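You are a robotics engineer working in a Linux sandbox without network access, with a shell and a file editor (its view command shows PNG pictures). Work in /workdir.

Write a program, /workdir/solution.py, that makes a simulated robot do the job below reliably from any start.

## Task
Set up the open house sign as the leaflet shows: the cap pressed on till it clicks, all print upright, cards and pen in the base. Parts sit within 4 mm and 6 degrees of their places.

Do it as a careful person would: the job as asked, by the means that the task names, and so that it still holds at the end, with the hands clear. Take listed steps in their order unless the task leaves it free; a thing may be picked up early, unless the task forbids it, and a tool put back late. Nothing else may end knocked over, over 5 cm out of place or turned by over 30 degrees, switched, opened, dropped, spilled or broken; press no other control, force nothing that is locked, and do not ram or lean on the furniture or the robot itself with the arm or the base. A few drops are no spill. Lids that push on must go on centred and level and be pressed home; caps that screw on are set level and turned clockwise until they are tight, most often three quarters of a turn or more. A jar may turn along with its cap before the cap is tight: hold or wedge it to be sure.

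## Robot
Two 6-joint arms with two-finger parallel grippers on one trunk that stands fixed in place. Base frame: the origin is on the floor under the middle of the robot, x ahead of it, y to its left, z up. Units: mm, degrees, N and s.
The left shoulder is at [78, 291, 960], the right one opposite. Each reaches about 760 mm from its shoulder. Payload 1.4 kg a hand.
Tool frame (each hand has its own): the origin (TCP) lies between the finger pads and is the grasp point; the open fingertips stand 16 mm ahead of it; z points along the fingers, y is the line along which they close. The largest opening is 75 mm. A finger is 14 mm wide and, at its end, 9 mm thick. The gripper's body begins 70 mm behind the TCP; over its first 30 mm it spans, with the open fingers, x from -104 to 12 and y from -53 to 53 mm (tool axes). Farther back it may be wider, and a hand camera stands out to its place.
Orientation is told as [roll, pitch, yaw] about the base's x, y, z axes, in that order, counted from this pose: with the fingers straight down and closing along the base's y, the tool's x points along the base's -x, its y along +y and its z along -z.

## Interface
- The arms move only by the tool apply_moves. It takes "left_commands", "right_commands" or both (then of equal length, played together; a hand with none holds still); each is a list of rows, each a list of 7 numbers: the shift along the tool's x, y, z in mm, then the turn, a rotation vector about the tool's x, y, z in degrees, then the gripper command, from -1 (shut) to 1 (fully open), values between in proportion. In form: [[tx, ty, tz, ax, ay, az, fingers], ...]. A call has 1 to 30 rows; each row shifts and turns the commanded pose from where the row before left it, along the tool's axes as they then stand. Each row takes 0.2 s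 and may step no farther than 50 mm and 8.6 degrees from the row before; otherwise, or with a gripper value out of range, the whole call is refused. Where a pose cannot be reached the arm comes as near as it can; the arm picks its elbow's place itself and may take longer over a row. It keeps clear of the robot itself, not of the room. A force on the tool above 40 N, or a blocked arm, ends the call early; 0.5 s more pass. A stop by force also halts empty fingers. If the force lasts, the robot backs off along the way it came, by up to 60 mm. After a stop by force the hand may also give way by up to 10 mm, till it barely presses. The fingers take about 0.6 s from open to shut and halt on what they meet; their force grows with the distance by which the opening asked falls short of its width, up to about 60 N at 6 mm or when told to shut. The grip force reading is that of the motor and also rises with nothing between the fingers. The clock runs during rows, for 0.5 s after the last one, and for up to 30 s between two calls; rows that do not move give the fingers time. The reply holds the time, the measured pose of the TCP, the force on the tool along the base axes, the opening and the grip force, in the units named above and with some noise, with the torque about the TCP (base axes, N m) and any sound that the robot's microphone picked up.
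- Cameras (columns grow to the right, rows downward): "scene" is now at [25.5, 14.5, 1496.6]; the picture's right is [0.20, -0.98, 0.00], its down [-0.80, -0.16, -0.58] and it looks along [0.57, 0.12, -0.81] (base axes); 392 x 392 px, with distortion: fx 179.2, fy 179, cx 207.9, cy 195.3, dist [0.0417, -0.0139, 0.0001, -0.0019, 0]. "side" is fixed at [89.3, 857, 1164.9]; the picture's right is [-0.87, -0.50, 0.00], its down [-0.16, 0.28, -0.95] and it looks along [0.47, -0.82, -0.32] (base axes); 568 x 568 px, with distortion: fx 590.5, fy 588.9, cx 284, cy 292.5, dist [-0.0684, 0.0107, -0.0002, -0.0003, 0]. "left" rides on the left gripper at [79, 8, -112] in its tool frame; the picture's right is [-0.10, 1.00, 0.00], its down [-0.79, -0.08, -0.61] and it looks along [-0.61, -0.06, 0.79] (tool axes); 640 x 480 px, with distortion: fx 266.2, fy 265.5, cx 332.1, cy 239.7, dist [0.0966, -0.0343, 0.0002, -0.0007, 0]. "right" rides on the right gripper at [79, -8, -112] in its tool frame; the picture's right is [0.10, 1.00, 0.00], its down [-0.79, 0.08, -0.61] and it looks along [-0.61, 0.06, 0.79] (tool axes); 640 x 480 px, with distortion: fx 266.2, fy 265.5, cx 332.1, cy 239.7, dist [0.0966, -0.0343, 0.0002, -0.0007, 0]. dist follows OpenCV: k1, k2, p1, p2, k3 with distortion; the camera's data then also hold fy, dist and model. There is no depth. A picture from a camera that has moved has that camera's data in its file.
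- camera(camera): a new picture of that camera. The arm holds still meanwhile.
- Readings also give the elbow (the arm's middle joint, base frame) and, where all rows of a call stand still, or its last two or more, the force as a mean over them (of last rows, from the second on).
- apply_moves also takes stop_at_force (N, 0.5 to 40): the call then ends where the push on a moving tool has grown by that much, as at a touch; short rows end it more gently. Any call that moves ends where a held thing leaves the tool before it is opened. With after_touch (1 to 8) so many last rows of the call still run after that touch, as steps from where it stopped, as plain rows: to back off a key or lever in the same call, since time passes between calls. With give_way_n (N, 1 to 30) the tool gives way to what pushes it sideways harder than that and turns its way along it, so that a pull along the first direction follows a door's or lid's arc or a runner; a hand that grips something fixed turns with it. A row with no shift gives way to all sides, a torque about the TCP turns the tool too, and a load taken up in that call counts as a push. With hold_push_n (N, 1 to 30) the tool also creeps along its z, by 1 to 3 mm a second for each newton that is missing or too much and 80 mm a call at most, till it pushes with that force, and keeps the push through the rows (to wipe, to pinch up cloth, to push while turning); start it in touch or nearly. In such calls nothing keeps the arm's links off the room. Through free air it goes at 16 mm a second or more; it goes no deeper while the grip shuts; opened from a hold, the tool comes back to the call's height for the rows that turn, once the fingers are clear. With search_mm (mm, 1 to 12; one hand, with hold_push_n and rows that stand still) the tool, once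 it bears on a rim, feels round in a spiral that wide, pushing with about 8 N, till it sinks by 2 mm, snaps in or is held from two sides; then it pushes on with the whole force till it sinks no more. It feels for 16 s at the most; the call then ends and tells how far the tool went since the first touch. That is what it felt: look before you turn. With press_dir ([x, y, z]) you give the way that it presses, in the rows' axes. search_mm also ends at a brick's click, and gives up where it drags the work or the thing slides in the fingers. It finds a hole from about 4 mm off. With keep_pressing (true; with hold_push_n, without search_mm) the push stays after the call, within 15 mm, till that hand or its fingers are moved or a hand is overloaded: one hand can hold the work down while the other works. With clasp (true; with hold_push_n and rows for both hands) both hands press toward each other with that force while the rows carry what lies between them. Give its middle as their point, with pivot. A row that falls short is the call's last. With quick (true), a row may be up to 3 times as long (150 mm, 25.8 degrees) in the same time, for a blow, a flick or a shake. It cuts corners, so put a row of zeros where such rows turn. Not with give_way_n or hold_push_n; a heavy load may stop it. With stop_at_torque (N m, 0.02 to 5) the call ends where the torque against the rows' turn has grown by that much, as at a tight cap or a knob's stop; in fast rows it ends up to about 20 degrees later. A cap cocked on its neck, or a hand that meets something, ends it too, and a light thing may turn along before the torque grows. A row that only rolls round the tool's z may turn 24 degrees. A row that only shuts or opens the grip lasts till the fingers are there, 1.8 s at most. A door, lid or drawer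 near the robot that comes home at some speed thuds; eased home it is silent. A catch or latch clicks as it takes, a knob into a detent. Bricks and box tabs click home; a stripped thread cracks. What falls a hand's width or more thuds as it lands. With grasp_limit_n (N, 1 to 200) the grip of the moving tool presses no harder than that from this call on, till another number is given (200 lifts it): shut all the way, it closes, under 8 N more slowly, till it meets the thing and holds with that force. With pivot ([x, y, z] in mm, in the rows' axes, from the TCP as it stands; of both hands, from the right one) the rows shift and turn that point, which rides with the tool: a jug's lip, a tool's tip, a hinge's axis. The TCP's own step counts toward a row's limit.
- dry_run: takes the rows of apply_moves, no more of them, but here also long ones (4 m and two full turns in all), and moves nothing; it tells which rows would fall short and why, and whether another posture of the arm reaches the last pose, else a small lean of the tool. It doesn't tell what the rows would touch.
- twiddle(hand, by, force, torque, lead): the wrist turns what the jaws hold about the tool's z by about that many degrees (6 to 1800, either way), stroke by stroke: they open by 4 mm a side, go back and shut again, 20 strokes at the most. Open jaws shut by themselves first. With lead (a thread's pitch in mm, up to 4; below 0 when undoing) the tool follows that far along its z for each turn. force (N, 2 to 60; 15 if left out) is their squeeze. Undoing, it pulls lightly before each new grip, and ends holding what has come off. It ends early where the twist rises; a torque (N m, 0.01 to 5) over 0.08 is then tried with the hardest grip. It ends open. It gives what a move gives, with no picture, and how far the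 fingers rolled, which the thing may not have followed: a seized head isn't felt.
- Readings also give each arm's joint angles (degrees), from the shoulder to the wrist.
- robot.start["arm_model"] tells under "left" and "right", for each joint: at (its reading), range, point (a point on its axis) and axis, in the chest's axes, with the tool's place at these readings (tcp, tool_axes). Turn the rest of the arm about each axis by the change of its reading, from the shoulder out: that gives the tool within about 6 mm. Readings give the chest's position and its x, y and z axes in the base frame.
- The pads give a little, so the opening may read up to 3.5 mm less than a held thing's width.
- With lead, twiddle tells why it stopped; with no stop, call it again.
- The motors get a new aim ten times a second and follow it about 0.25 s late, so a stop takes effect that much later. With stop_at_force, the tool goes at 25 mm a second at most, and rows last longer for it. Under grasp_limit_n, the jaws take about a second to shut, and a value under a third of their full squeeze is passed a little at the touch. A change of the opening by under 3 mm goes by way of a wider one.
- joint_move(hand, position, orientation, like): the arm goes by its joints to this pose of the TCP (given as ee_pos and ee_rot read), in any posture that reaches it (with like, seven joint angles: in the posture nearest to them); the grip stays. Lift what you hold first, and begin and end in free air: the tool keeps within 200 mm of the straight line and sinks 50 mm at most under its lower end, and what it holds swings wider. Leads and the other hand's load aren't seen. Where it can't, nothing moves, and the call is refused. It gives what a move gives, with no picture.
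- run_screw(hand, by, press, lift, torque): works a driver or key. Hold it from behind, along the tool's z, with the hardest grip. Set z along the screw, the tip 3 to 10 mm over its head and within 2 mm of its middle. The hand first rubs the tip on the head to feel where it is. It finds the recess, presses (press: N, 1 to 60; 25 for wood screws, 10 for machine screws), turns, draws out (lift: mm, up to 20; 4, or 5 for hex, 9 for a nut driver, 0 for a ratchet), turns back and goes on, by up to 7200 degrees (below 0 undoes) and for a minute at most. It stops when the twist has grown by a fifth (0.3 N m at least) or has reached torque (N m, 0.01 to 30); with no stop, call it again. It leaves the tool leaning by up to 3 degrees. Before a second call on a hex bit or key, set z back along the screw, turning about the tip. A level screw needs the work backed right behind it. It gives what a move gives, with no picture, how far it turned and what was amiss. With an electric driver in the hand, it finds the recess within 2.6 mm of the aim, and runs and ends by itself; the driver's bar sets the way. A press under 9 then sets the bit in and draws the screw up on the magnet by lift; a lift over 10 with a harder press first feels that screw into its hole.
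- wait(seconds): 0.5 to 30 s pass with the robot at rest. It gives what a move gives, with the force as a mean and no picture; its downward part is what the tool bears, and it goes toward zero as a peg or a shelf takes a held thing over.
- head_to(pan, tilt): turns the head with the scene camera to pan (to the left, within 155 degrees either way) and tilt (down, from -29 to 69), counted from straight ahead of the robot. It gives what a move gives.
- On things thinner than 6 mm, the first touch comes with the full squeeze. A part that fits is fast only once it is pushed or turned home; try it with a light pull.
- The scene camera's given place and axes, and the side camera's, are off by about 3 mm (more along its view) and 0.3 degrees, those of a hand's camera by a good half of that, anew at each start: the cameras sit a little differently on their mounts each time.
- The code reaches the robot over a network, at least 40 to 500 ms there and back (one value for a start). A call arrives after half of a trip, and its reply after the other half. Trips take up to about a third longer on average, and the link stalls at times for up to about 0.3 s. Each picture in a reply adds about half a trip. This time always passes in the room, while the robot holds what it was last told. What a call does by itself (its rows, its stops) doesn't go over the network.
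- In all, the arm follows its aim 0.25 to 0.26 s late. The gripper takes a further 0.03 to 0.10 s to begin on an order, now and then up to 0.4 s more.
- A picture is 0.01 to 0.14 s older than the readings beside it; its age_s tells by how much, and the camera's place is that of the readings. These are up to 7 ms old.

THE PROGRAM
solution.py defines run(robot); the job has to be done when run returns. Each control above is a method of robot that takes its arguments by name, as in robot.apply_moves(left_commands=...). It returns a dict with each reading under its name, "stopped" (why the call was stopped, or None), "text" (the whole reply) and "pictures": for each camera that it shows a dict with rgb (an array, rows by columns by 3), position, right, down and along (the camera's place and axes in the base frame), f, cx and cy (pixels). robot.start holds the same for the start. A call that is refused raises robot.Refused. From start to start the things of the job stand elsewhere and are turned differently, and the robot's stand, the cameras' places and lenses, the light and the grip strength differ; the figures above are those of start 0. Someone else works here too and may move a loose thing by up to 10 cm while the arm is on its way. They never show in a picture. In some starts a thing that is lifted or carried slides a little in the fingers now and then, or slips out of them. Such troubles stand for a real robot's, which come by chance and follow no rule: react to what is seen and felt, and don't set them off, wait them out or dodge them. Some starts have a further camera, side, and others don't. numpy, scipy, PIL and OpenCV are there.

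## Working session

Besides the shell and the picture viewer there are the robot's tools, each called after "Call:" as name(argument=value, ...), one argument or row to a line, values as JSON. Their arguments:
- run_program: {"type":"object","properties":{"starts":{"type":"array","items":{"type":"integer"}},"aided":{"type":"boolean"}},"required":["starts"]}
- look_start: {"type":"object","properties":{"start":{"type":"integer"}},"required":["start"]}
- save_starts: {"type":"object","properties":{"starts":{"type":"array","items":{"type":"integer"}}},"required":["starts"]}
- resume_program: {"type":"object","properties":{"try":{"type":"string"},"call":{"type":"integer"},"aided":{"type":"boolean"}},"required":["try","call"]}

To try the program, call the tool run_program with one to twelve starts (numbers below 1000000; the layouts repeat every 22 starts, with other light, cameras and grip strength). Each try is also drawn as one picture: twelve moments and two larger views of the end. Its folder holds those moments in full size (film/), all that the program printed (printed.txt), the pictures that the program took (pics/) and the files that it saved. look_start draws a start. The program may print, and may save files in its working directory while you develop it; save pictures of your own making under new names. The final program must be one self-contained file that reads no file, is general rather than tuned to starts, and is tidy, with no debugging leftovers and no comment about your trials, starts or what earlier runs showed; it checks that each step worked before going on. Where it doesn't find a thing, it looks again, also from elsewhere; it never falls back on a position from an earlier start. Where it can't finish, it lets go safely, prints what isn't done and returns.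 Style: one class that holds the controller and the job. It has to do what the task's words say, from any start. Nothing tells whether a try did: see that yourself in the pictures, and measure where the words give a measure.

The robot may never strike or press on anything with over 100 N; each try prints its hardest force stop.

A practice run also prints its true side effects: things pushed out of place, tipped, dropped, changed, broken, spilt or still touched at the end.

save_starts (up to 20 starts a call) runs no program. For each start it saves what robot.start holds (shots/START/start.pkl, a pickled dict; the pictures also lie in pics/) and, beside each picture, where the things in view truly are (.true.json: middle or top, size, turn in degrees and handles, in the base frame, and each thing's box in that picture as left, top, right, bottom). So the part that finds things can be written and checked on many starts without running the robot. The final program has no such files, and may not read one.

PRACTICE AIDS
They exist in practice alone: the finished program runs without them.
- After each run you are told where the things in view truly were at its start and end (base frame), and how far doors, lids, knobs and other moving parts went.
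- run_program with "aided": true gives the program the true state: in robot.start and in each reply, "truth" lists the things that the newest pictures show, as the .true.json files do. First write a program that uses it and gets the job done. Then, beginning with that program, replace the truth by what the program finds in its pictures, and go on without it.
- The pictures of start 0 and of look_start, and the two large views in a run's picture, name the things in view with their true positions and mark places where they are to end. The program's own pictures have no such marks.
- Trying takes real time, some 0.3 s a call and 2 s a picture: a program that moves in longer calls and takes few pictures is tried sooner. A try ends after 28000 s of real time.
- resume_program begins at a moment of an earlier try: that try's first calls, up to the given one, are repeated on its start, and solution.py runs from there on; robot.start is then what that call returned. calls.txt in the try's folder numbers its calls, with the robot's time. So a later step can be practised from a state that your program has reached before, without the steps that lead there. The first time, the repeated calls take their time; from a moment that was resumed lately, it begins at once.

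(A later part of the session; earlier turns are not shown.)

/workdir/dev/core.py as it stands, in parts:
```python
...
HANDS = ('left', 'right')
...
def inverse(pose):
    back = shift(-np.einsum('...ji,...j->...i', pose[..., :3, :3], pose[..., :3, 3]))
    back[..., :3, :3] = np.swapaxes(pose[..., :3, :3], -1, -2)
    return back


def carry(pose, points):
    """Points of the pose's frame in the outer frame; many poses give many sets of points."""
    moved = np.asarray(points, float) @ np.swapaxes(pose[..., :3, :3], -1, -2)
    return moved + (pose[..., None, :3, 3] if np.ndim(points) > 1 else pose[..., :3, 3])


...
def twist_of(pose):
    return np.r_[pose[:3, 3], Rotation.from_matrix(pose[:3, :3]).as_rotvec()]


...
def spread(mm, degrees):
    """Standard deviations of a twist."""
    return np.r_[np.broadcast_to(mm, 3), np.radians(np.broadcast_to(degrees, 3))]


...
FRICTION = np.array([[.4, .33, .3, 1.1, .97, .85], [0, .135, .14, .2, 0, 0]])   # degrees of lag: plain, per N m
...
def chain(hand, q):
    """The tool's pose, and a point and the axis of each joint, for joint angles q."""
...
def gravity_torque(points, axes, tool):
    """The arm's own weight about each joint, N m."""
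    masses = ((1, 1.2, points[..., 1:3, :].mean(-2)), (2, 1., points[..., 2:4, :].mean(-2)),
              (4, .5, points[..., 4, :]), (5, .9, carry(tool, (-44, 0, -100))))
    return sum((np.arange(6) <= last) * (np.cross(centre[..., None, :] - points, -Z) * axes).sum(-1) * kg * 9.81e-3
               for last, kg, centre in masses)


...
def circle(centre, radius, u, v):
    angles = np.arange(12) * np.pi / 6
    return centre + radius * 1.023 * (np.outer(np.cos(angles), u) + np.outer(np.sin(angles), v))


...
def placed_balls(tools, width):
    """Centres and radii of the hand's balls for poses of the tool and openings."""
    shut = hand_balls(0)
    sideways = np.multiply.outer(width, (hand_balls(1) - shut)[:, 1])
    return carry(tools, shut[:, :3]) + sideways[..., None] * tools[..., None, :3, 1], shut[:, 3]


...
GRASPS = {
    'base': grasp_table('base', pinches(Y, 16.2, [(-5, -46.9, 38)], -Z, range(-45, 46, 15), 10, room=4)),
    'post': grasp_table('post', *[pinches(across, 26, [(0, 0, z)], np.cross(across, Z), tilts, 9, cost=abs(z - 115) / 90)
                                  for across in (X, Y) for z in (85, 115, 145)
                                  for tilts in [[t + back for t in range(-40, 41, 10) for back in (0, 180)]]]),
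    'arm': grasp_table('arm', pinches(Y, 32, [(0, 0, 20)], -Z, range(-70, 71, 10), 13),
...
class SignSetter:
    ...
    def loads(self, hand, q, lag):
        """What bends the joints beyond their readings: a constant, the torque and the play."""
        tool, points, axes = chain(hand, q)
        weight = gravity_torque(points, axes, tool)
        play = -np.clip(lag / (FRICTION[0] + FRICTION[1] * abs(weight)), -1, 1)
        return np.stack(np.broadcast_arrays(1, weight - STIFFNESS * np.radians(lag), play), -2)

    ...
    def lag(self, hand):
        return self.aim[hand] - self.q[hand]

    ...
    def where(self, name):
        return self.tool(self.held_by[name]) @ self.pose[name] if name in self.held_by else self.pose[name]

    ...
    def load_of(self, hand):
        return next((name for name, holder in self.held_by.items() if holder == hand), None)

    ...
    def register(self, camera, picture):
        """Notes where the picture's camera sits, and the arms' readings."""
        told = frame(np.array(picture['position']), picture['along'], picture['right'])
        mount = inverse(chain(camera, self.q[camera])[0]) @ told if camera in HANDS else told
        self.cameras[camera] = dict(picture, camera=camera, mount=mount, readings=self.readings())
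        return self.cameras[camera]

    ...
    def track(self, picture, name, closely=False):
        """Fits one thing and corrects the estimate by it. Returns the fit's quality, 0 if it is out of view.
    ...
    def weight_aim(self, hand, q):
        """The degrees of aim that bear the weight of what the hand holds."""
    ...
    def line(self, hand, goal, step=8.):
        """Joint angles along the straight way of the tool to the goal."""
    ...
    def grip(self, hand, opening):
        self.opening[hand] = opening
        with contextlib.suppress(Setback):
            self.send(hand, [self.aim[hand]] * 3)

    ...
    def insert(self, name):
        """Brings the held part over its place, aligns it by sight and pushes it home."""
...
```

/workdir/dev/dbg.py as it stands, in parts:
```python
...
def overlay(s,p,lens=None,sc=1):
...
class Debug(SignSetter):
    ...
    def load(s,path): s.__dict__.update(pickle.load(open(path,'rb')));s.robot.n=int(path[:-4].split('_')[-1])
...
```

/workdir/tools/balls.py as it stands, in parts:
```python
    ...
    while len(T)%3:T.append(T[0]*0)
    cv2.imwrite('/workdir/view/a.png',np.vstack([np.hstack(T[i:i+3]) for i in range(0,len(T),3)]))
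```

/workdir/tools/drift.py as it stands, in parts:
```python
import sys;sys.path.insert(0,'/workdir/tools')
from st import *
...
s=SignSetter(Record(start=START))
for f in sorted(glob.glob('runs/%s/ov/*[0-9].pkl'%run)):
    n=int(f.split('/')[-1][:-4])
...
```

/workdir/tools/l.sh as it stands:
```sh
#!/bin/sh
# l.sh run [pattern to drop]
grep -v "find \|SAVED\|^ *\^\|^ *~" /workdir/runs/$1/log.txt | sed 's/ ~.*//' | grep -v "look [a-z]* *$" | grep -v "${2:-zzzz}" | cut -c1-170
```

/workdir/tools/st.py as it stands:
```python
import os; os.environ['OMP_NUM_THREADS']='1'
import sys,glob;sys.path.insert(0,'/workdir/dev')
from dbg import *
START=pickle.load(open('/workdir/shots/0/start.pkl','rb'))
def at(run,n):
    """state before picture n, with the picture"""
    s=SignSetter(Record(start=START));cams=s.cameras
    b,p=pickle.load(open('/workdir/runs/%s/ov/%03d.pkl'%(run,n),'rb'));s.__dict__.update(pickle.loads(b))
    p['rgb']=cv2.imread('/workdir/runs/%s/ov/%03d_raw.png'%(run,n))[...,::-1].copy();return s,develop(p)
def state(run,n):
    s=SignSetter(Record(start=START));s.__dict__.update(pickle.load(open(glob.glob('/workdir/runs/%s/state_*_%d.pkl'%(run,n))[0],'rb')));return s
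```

```bash
cd /workdir; cp solution.py /tmp/sol_030.py; grep -a END runs/030_*/log.txt; for r in runs/030*; do grep -a "CHECK" $r/log.txt | tail -7 | sed 's/.*CHECK \([a-z]*\) TRUE \(\[[^]]*\]\) yaw \([-0-9]*\) tilt \([0-9]*\).*/\1\2t\4/' | tr -s ' ' | tr '\n' ' '; echo; done; sh tools/l.sh 030_start256 "tracked\|route" | awk '/INSERT panel/{f=1} f' | grep "offset\|push\|SETBACK\|TAKE\|watch\|inserted\|settle" | cut -c1-125 | head -70
```

```text
runs/030_start243/log.txt:[489] END real 1676 cpu 309 sim 1217
runs/030_start244/log.txt:[502] END real 1760 cpu 384 sim 1284
runs/030_start246/log.txt:[451] END real 1885 cpu 481 sim 1338
runs/030_start249/log.txt:[729] END real 2180 cpu 486 sim 1620
runs/030_start256/log.txt:[767] END real 2262 cpu 510 sim 1647
runs/030_start262/log.txt:[476] END real 1818 cpu 393 sim 1278
post[ 1.5 -0.2 0.5]t1 arm[ 3. 0. -2.]t2 cap[3.7 0.2 0. ]t1 panel[ 0.9 0.7 -3.8]t2 strip[ 3.6 -0.4 -3. ]t2 cards[-1.9 0.7 0. ]t0 pen[ 0.4 -0.7 0. ]t0 
post[ 1.2 -0.2 0.5]t1 arm[ 2.8 -0.4 -2. ]t2 cap[3.2 0. 0. ]t1 panel[ 0.8 0.5 -3.8]t2 strip[ 2.8 0. -3. ]t2 cards[-1. 1.2 0. ]t0 pen[0.6 0.4 0. ]t0 
post[2.3 0.1 0.5]t1 arm[ 3.4 -0.5 -2. ]t2 cap[ 4.5 -0.4 0. ]t1 panel[ 2.7 0.3 -3.8]t2 strip[ 5.4 -0.4 -3. ]t2 cards[-0.6 0.6 0. ]t0 pen[0.7 2.1 0. ]t2 
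post[1.7 1. 0.5]t1 arm[ 2.6 0.4 -2. ]t2 cap[3.6 1.4 0. ]t1 panel[ 1. 1.4 -3.8]t2 strip[ 3.6 0.3 -3. ]t2 cards[0. 0.7 0. ]t0 pen[-0.3 -0.1 0. ]t0 
post[1.3 0.1 0.5]t1 arm[ 2.7 0.4 -2. ]t2 cap[ 3.5 -0. 0. ]t1 panel[ 1.8 1.3 -3.8]t2 strip[ 3.7 -0. -3. ]t2 cards[-1.3 1.3 0. ]t0 pen[-0.6 0.5 0. ]t0 
post[2.1 0.9 0.5]t1 arm[ 3.5 0.6 -2. ]t2 cap[4.1 0.6 0. ]t1 panel[ 1.8 0.5 -3.8]t2 strip[ 4. 0.6 -3. ]t2 cards[0.5 1.3 0. ]t0 pen[ 0. -0.4 0. ]t0 
[230] watch left from [-81.2 176.4  80.7] doubt 0.30
[231]    offset 37.4 [1.3 0.  0.1] [ 0.  -0.2 -0. ] doubt 0.22
[233]    offset 23.5 [-0.6 -0.  -0.1] [-0.2 -0.  -0.1] doubt 0.25
[234]    offset 23.3 [0.9 0.  0. ] [-0.9  0.5 -0.6] doubt 0.77
[237] settle right 3 miss [-0.2  0.9 -0.6  0.1 -0.2  0.2]
[238]    offset 22.6 [-0.4 -0.  -0. ] [-0.  -0.4 -0.1] doubt 0.30
[239]    offset 22.6 [-0.3 -0.1 -0.3] [ 0.3 -0.5  0.2] doubt 0.22
[242] settle right 3 miss [ 0.1  0.9  0.2 -0.  -0.1  0. ]
[243]    offset 21.9 [-0.5 -0.1 -0.5] [ 0.4  0.2 -0.2] doubt 0.24
[244]    offset 21.3 [-1.  -0.1 -0.2] [ 0.   0.4 -0.1] doubt 0.64
[245] push panel F -1 along 14.4 [-1.  -0.4 -1.5] [ 2.  -0.   0.4] lag [ 0.1  1.5 -0.9 -3.  -1.1  0.8]
[246] push panel F -1 along 13.2 [-0.1 -0.2 -0.8] [ 2.  -0.5 -1.4] lag [ 0.3  1.4 -0.9 -2.5  1.   0.7]
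[247] push panel F 0 along 12.7 [-0.6 -0.4 -1.3] [ 2.1 -0.2 -1.4] lag [ 0.2  1.3 -0.9 -2.4  0.9  0.8]
[248]    offset 13.5 [-0.2 -0.5 -1.7] [ 2.4 -0.4 -1.4] doubt 0.25
[249]    offset 13.4 [-0.2 -0.5 -1.7] [ 2.4 -0.3 -1.5] doubt 0.19
[251]    offset 20.2 [-3.1 -0.2 -0.9] [-0.   0.1  0. ] doubt 0.32
[252]    offset 20.3 [-3.  -0.3 -0.9] [-0.1  0.   0.2] doubt 0.23
[257] settle right 5 miss [-0.3  0.9 -0.2  0.  -0.1  0.4]
[258]    offset 22.3 [ 0.1 -0.1 -0.4] [ 0.2  0.  -0.7] doubt 0.25
[259]    offset 22.4 [ 0.2 -0.1 -0.5] [ 0.1 -0.1 -0.5] doubt 0.20
[260] push panel F -1 along 16.5 [-0.4  0.   0.1] [2.4 0.  0.1] lag [-0.4  1.5  0.5 -2.9 -0.9  0.6]
[261] push panel F -1 along 15.6 [ 0.7 -0.3 -1.1] [ 2.1  0.  -2.2] lag [ 0.1  1.4  0.4 -2.7  0.7  0.8]
[262] push panel F 0 along 15.3 [ 0.1 -0.3 -1.2] [ 2.2  0.2 -2. ] lag [ 0.1  1.4  0.4 -2.5 -1.1  0.6]
[263]    offset 16.0 [ 1.1 -0.6 -2.2] [ 2.5  0.1 -1.9] doubt 0.25
[264]    offset 16.0 [ 1.1 -0.6 -2.2] [ 2.5  0.1 -1.8] doubt 0.20
[266]    offset 20.1 [-3.3 -0.6 -2.3] [0.1 0.1 0.2] doubt 0.28
[267]    offset 20.1 [-3.2 -0.6 -2.3] [-0.   0.   0.5] doubt 0.22
[269] settle right 2 miss [-0.5  0.6 -0.4 -0.   0.1  0.3]
[270]    offset 21.3 [0.3 0.  0.1] [ 0.3  0.  -0.9] doubt 0.24
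[271]    offset 21.3 [0.4 0.  0.1] [ 0.2 -0.1 -0.6] doubt 0.19
[272] push panel F -1 along 15.3 [-1.3  0.6  2.2] [ 2.5 -0.1  0.3] lag [-0.4  1.5 -1.1 -2.8 -0.8  0.7]
[273] push panel F -1 along 9.1 [-0.6 -0.2 -0.6] [4.4 0.1 0.7] lag [-0.4  1.5 -1.1 -2.8 -0.8  0.7]
[274] push panel F -1 along 9.1 [3.  0.2 0.6] [ 4.7 -0.1 -1.8] lag [ 0.3  1.5 -1.1 -2.3  1.1  0.6]
[275] push panel F 0 along 7.8 [-0.1  0.   0.1] [ 4.6 -0.1 -0.8] lag [ 0.2  1.4 -1.1  0.8 -0.9 -1.3]
[276]    offset 7.9 [0.1 0.  0. ] [ 4.6  0.  -1.1] doubt 0.25
[277]    offset 7.8 [0.1 0.  0. ] [ 4.6  0.  -1. ] doubt 0.17
[279]    offset 20.0 [-3.5 -1.  -3.5] [-0.3  0.1  0.2] doubt 0.28
[280]    offset 20.1 [-3.4 -1.  -3.6] [-0.2  0.   0.5] doubt 0.21
[283] settle right 3 miss [-0.2  0.5 -0.9 -0.1  0.2  0.2]
[284]    offset 21.3 [0.2 0.3 1.1] [ 0.9 -0.2 -0.4] doubt 0.18
[285]    offset 21.4 [0.2 0.3 1.1] [ 0.8 -0.2 -0.3] doubt 0.16
[287] settle right 2 miss [ 0.   0.8 -0.3 -0.1 -0.1  0.2]
[288]    offset 21.9 [-0.1 -0.1 -0.4] [ 0.5  0.2 -0.4] doubt 0.15
[289]    offset 21.9 [-0.1 -0.1 -0.4] [ 0.5  0.2 -0.4] doubt 0.14
[290] push panel F -1 along 15.6 [-0.6 -0.4 -1.4] [ 2.5 -0.1  0.4] lag [-0.4  1.3  0.5 -2.9 -1.   0.8]
[291] push panel F -1 along 15.7 [ 3.3 -0.4 -1.6] [ 2.6 -0.5 -1.6] lag [ 0.4  1.2  0.4 -2.3  1.   0.6]
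[292] push panel F 0 along 14.4 [-0.5 -0.4 -1.5] [ 2.6 -0.3 -0.5] lag [ 0.2  1.2  0.4 -2.2 -0.9  0.5]
[293]    offset 14.6 [-0.1 -0.5 -1.9] [ 2.7 -0.3 -0.5] doubt 0.25
[294]    offset 14.5 [-0.1 -0.5 -1.9] [ 2.7 -0.3 -0.5] doubt 0.20
[296]    offset 19.6 [-4.  -1.  -3.8] [-0.1  0.4  0.1] doubt 0.28
[297]    offset 19.7 [-4.  -1.  -3.8] [-0.2  0.3  0.5] doubt 0.21
[301] settle right 4 miss [ 0.2  0.7  0.1  0.  -0.2  0.2]
[302]    offset 21.2 [-0.6 -0.2 -0.6] [-0.1  0.2 -0.3] doubt 0.18
[303]    offset 21.2 [-0.6 -0.2 -0.6] [-0.1  0.2 -0.2] doubt 0.16
[304] push panel F -1 along 14.5 [ 0.3 -0.7 -2.4] [ 1.8 -0.1  0.3] lag [-0.3  1.2 -0.8 -3.  -1.   0.8]
[305] push panel F -1 along 15.2 [ 3.9 -0.4 -1.4] [ 2.  -0.7 -1.1] lag [ 0.4  1.2 -0.8 -2.4  1.2 -1.2]
[306] push panel F 0 along 13.3 [-1.1 -0.3 -1. ] [ 2.1 -0.2  0.2] lag [ 0.2  1.2 -0.7 -2.4 -0.8  0.5]
[307]    offset 13.3 [-0.7 -0.3 -1.2] [ 2.1 -0.2  0.2] doubt 0.27
[308]    offset 13.3 [-0.6 -0.3 -1.2] [ 2.1 -0.1  0.2] doubt 0.21
[310] SETBACK panel it does not go in ['work', 'bring', 'bring', 'insert', 'insert']
[314] watch left from [-92.1 301.7 166.3] doubt 1.74
[321] watch left from [-129.6  147.9  116.5] doubt 0.29
[322]    offset 35.8 [0.9 1.  3.7] [0.3 0.4 0.8] doubt 0.58
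[324]    offset 23.1 [ 1.8 -0.1 -0.3] [ 0.1 -0.8 -0.1] doubt 0.31
[325]    offset 22.9 [ 3.3 -0.4 -1.5] [ 0.7 -0.3  0.4] doubt 1.19
[328] settle right 3 miss [ 0.2  0.5 -0.3 -0.2 -0.  -0.7]
[329]    offset 20.9 [-1.4  0.3  1. ] [0.8 0.  1.2] doubt 0.19
[330]    offset 20.7 [-1.4 -0.  -0.1] [1.1 0.3 1.2] doubt 0.48
[332] settle right 2 miss [ 0.4  0.2 -0.6 -0.2 -0.4 -0.4]
[333]    offset 21.0 [-0.6  0.6  2.3] [ 0.8 -0.2  0.5] doubt 0.29
```

View /workdir/runs/030_start243/film.png

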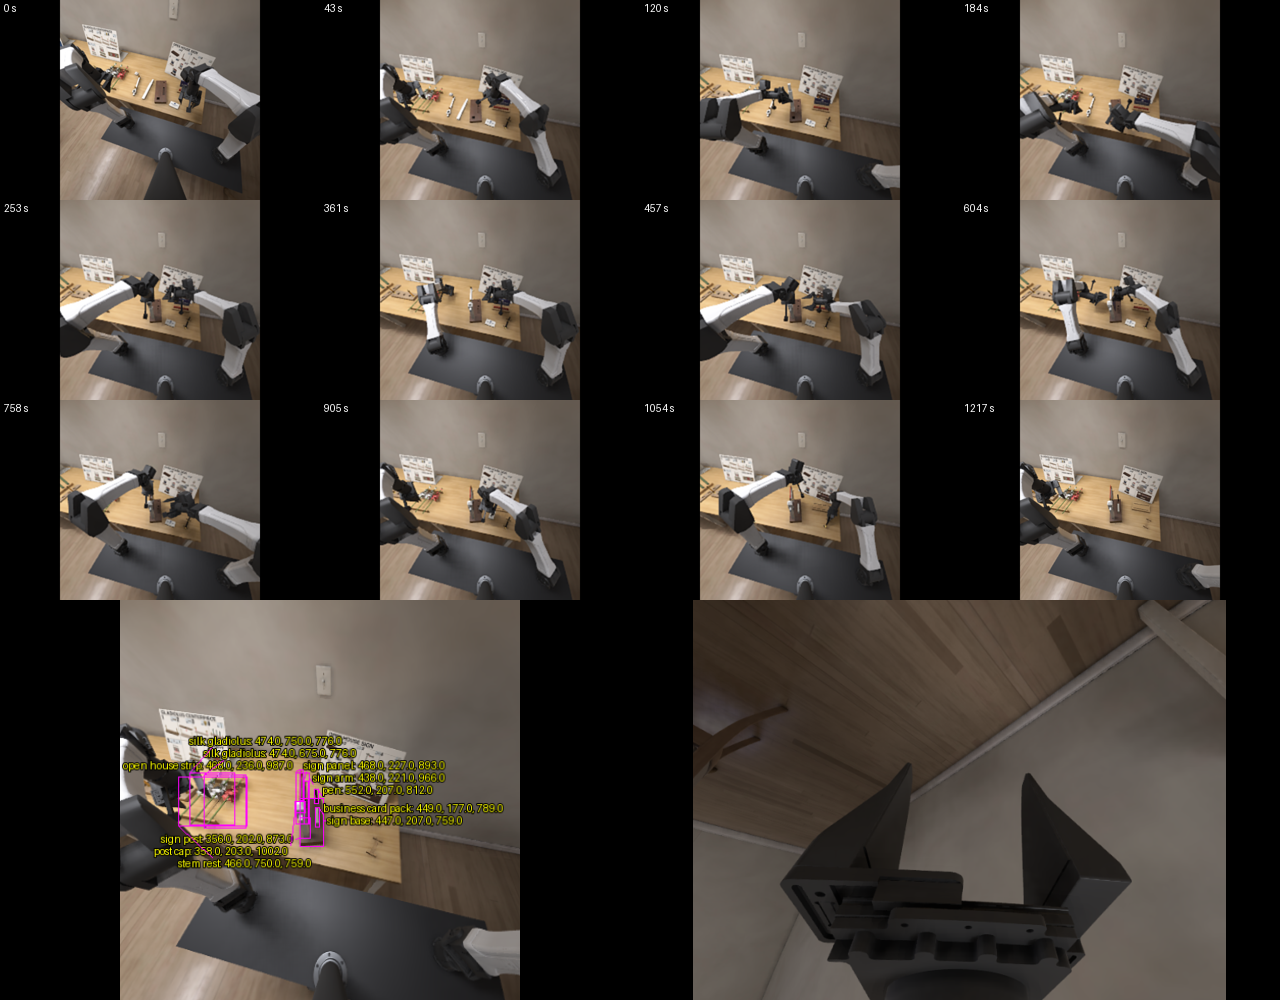

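```bash
cd /workdir; cat > /tmp/a.py <<'E'
import sys;sys.path.insert(0,'/workdir/tools')
from st import *
s=SignSetter(Record(start=START));im=np.full((6*190,6*300,3),255,np.uint8)
for r,run in enumerate(sorted(glob.glob('runs/030*'))):
  for hi,h in enumerate(HANDS):
    last=None;D=[]
    for f in sorted(glob.glob(run+'/ov/*[0-9].pkl')):
        s.__dict__.update(pickle.loads(pickle.load(open(f,'rb'))[0]))
        if last is not None and abs(s.aim[h]-last).max()<1e-9: continue
        last=s.aim[h].copy();t,p,a=chain(h,s.q[h]);D.append((gravity_torque(p,a,t),s.lag(h)-s.weight_aim(h,s.q[h]),bool(s.load_of(h))))
    for k,(j,tm) in enumerate(((1,13),(2,9),(3,3))):
        x0,y0=(hi*3+k)*300+150,r*190+95
        cv2.line(im,(x0-140,y0),(x0+140,y0),(200,200,200));cv2.line(im,(x0,y0-88),(x0,y0+88),(200,200,200))
        for sg in (-1,1):
            T=np.linspace(-tm,tm,3);cv2.polylines(im,[np.int32(np.c_[x0+T/tm*140,y0-22*sg*(FRICTION[0,j]+FRICTION[1,j]*abs(T))])],False,(0,180,0))
        for T,L,ld in D: cv2.circle(im,(int(x0+T[j]/tm*140),int(y0-22*np.clip(L[j],-4.2,4.2))),2,(0,0,255) if ld else (255,0,0),-1)
        cv2.putText(im,'%s %s j%d'%(run[-3:],h[0],j+1),(x0-140,y0-75),0,.45,(0,0,0))
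cv2.imwrite('view/a.png',im)
E
python3 /tmp/a.py
```

```text
(no output)
```

View /workdir/view/a.png

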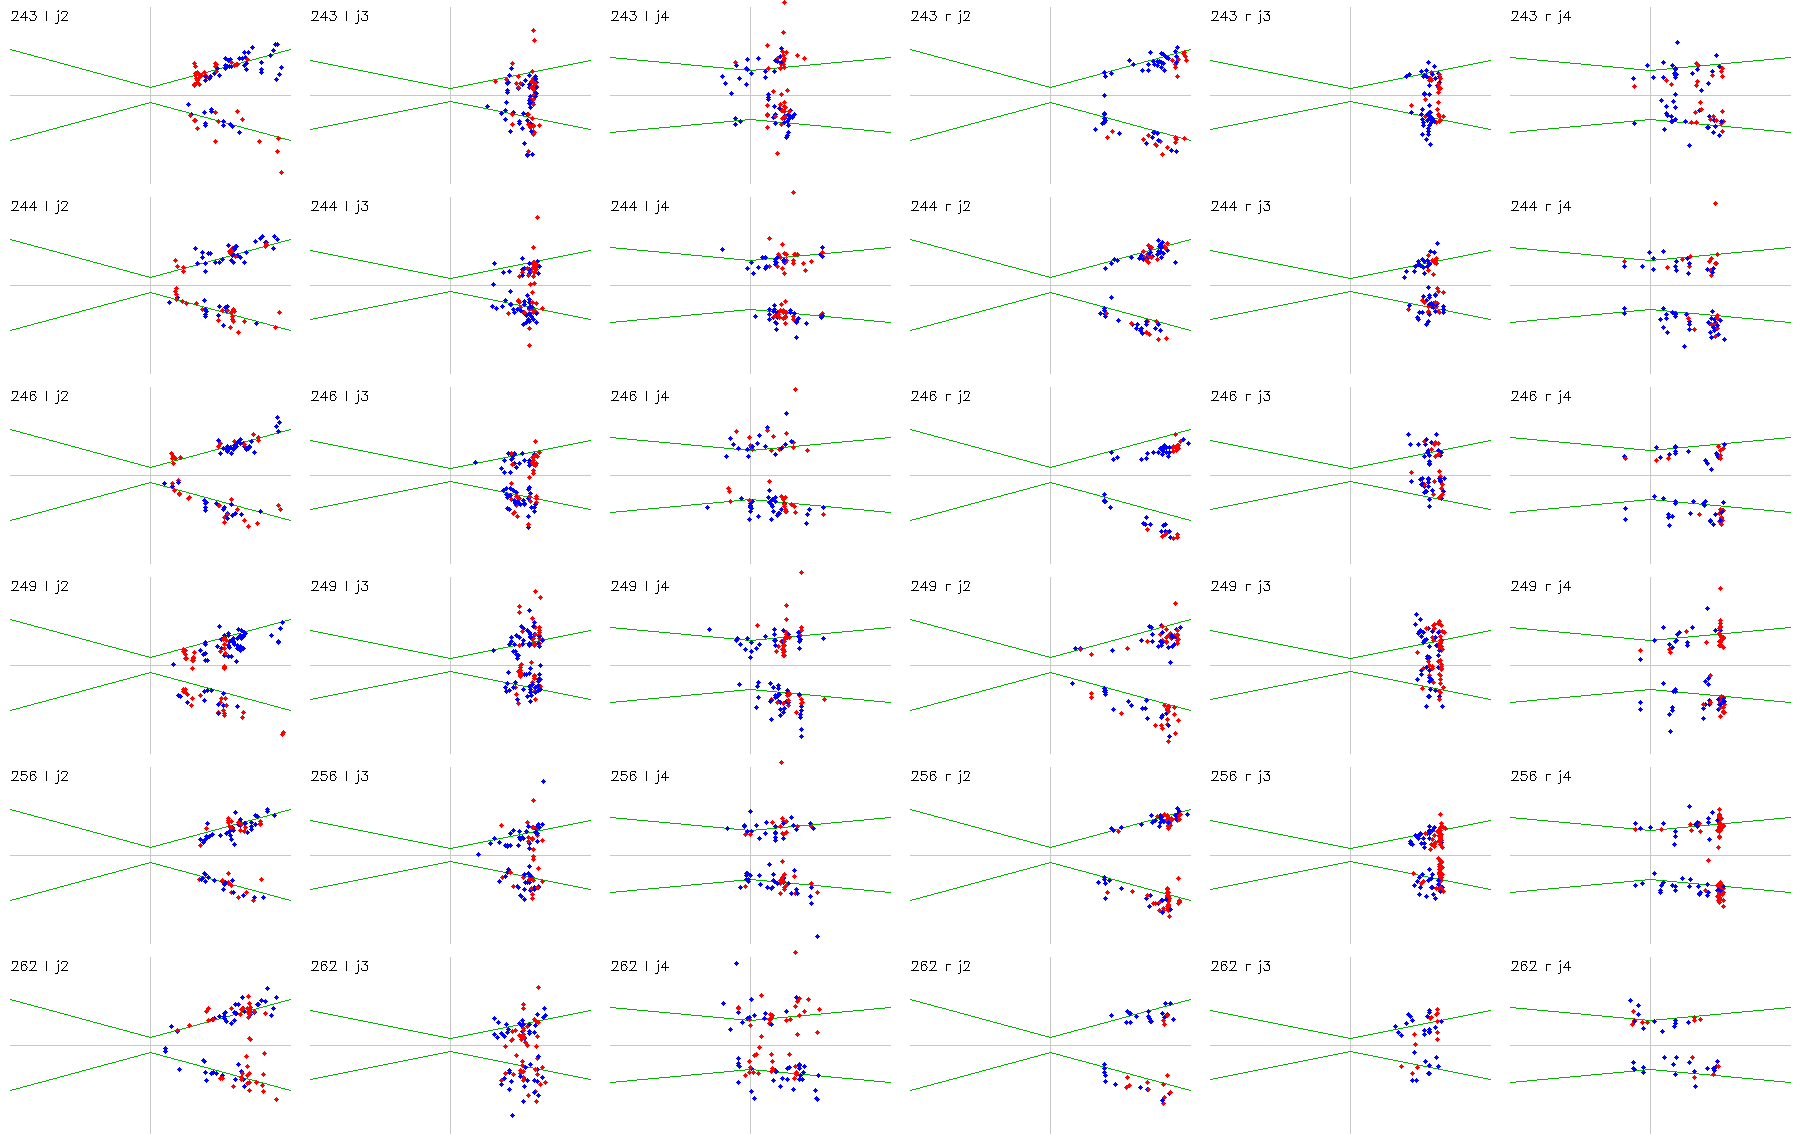

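```bash
cd /workdir; cat > tools/b.sh <<'E'
#!/bin/sh
# b.sh run pattern before after : log lines round the first match
sh /workdir/tools/l.sh $1 "tracked\|route" | grep -a -m${M:-1} -B${3:-12} -A${4:-2} "$2" | cut -c1-${W:-135}
E
M=3 sh tools/b.sh 030_start249 "do not get round" 7 0; echo; sh tools/b.sh 030_start256 "SETBACK cards" 8 3; echo; sh tools/b.sh 030_start244 "SETBACK" 22 0; echo; sh tools/b.sh 030_start246 "SETBACK" 8 4
```

```text
[466] TAKE cards left 40
[469] look left cards 0.96[-2.4 -1.4  0.7]
[470] look right cards 0.80[-2.1 -1.   0.8]
[472] look left cards 0.98[-2.7 -1.   0.6]
[473] look right cards 0.76[-2.6 -1.1  0.6]
[475] look left cards 0.90[-3.  -0.8  0.7]
[480] settle left 5 miss [ 0.3 -0.6  0.4  0.9 -0.4 -0.2]
[481] SETBACK cards the fingers do not get round it ['work', 'bring', 'bring', 'take', 'take']
--
[489] TAKE cards left 40
[492] look left cards 1.00[-3.2 -2.   1.1]
[493] look right cards 0.75[-2.8 -1.3  0.2]
[495] look left cards 0.96[-2.7 -1.2  0.9]
[496] look right cards 0.71[-2.6 -1.2  0.9]
[498] look left cards 0.94[-3.4 -1.1  0.7]
[505] settle left 7 miss [ 0.8 -0.   0.5  0.9 -0.3  0. ]
[506] SETBACK cards the fingers do not get round it ['work', 'bring', 'bring', 'take', 'take']
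--
[522] TAKE cards left 40
[525] look left cards 0.93[-2.7 -1.5 -0.2]
[526] look right cards 0.75[-2.9 -0.9  0.8]
[528] look left cards 0.97[-3.3 -1.1  0.4]
[529] look right cards 0.79[-3.2 -1.   0.4]
[531] look left cards 0.98[-2.6 -1.   0.4]
[535] settle left 4 miss [-0.6 -0.6  0.4  0.3 -0.1 -0.1]
[536] SETBACK cards the fingers do not get round it ['work', 'bring', 'bring', 'take', 'take']

[616] grip left 20.0 -> 20.0 0.0
[618] look left strip 0.83[3.1 1.3 0.6]
[619] look right strip 0.95[ 3.7  1.  -0.1]
[619] inserted strip TRUE [ 4.2  1.3 -3. ] yaw 1 tilt 2 [ 1.2  0.2 -0.6  0.6  0.1  0.2]
[619] DONE strip real 1921 sim 1280
[619] TAKE cards right 5
[622] look right cards 0.35[-94.5  -0.6  -0.2]
[623] look right cards 0.53[-94.5  -0.6  -0.2]
[623] SETBACK cards it is not where it was ['work', 'bring', 'bring', 'take', 'take', 'confirm']
[624] grip left 32.0 -> 31.7 0.0
[625] grip right 75.0 -> 74.8 0.1
[627] watch left from [-116.3  385.    83.5] doubt 1.50

[213] look right panel 0.75[ 4.  -0.1  1.5]
[214] look left panel 0.72[3.8 0.4 1.5]
[214] inserted panel TRUE [-0.2  0.4 -3.8] yaw 0 tilt 2 [-0.8 -0.1  0.4 -0.3  0.3 -0.2]
[214] DONE panel real 924 sim 564
[214] TAKE strip left 161
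[223] look left strip 0.69[3.5 2.7 0.2]
[225] look left strip 0.90[3.7 2.6 0.2]
[227] look left strip 0.87[3.8 2.6 0.1]
[230] settle left 3 miss [-0.  -0.2  0.  -0.2  0.4 -0. ]
[231] grip left 0 -> 2.4 57.3
[234] look left strip 0.81[4.2 2.7 1.2]
[236] look left strip 0.76[4.1 2.2 0.6]
[236] in hand [ 0.5  0.1  0.  -0.5 -2.2  0.3] width 2.4 lag [ 0.6 -2.   0.6 -1.5  1.  -0.4]
[236] INSERT strip
[242] look left strip 0.78[ 2.8  0.9 -1. ]
[243] watch right from [  56.8 -166.9  140.9] doubt 3.46
[244] look right arm 0.82[3.  1.2 0.7] strip 0.80[3.2 0.8 0.4]
[244]    offset 39.6 [ 1.  -0.6  0. ] [ 0.1 -0.8 -0. ] doubt 0.49
[246] look left arm 0.86[-2.7 -6.5 -5.9] strip 0.70[2.5 0.9 1.6]
[246]    offset 38.7 [1.  8.4 0. ] [-1.1 -3.5  0.2] doubt 9.15
[247] look right arm 0.40[-2.7 -6.2 -5.7] strip 0.93[2.8 1.9 0.2]
[247]    offset 37.1 [1.3 9.7 0. ] [ 0.6 -3.2  0.9] doubt 2.63
[249] SETBACK strip the sign leans ['work', 'bring', 'bring', 'insert', 'insert', 'compare']

[61] LAY base [400.9 263.3 740. ] -16
[64] look left base 0.72[ 0.  -1.1  0.5]
[67] grip left 24.2 -> 23.7 0.3
[69] look left base 0.89[ 0.  -1.5  0. ]
[69] DONE base
[69] TAKE post left 28
[72] look left post 0.16[ 40.6 -55.1  -0. ]
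[73] look left post 0.22[ 40.6 -55.   -0. ]
[73] SETBACK post it is not where it was ['work', 'bring', 'bring', 'take', 'take', 'confirm']
[74] grip left 61.7 -> 61.7 0.1
[75] grip right 75.0 -> 75.0 0.0
[77] watch left from [-66.9 124.4 190.3] doubt 1.57
[78] look left base 0.98[-0.2 -1.2  0.1]
```

```bash
cd /workdir; cat > /tmp/a.py <<'E'
import sys;sys.path.insert(0,'/workdir/tools')
from st import *
import core
s,p=at('030_start249',475);t=state('030_start249',481)
print(s.q['right'],t.q['right'],s.lag('right'),s.grasp, (t.where('cards')-s.where('cards'))[:3,3])
c,r=placed_balls(inverse(s.pose['cards']),16);G=GRASPS['cards'];c2,r2=placed_balls(G.grip[40],G.opening[40])
print('gap',(np.linalg.norm(c[:,None]-c2,axis=-1)-r[:,None]-r2).min(),carry(G.grip[40],8*Z),G.grip[40][:3,2],carry(inverse(s.pose['cards']),8*Z),inverse(s.pose['cards'])[:3,2])
a=overlay(s,p)
s,p=at('030_start244',246);s.register('left',p)
al=core.align
def spy(*k):
    f=al(*k);f and print('  fit',f.count,'%.2f'%f.quality,twist_of(inverse(k[3])@f.pose)/spread(1,1));return f
core.align=spy
b=overlay(s,p)
for n in ('base','post','cap','panel'): s.track(p,n)
print('arm');s.track(p,'arm',True)
cv2.imwrite('view/a.png',np.hstack([a,b,overlay(s,p)]))
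E
python3 /tmp/a.py
```

```text
[  29.6  -11.6  150.9  -40.8   75.5 -100.6] [  29.4  -11.6  151.4  -41.2   76.3 -100.6] [ 0.4 -1.5  1.1 -2.8  0.4 -0.7] 19 [ 1.2 -4.6 -2.6]
gap 12.978490745536984 [ 0.7  0.  38.3] [ 0.7  0.  -0.7] [35.  -3.3 27.7] [-0.4  0.9  0. ]
  fit 16 1.00 [ 0.7 -0.3 -0.1 -0.  -0.1 -0. ]
arm
  fit 20 0.65 [-0.   0.  -0.1 -0.   0.   0. ]
  fit 20 0.53 [ 0.1  1.8  0.  -0.  -0.  -1. ]
  fit 23 1.00 [-6.1 -7.6 -0.6  1.   4.  -0.3]
```

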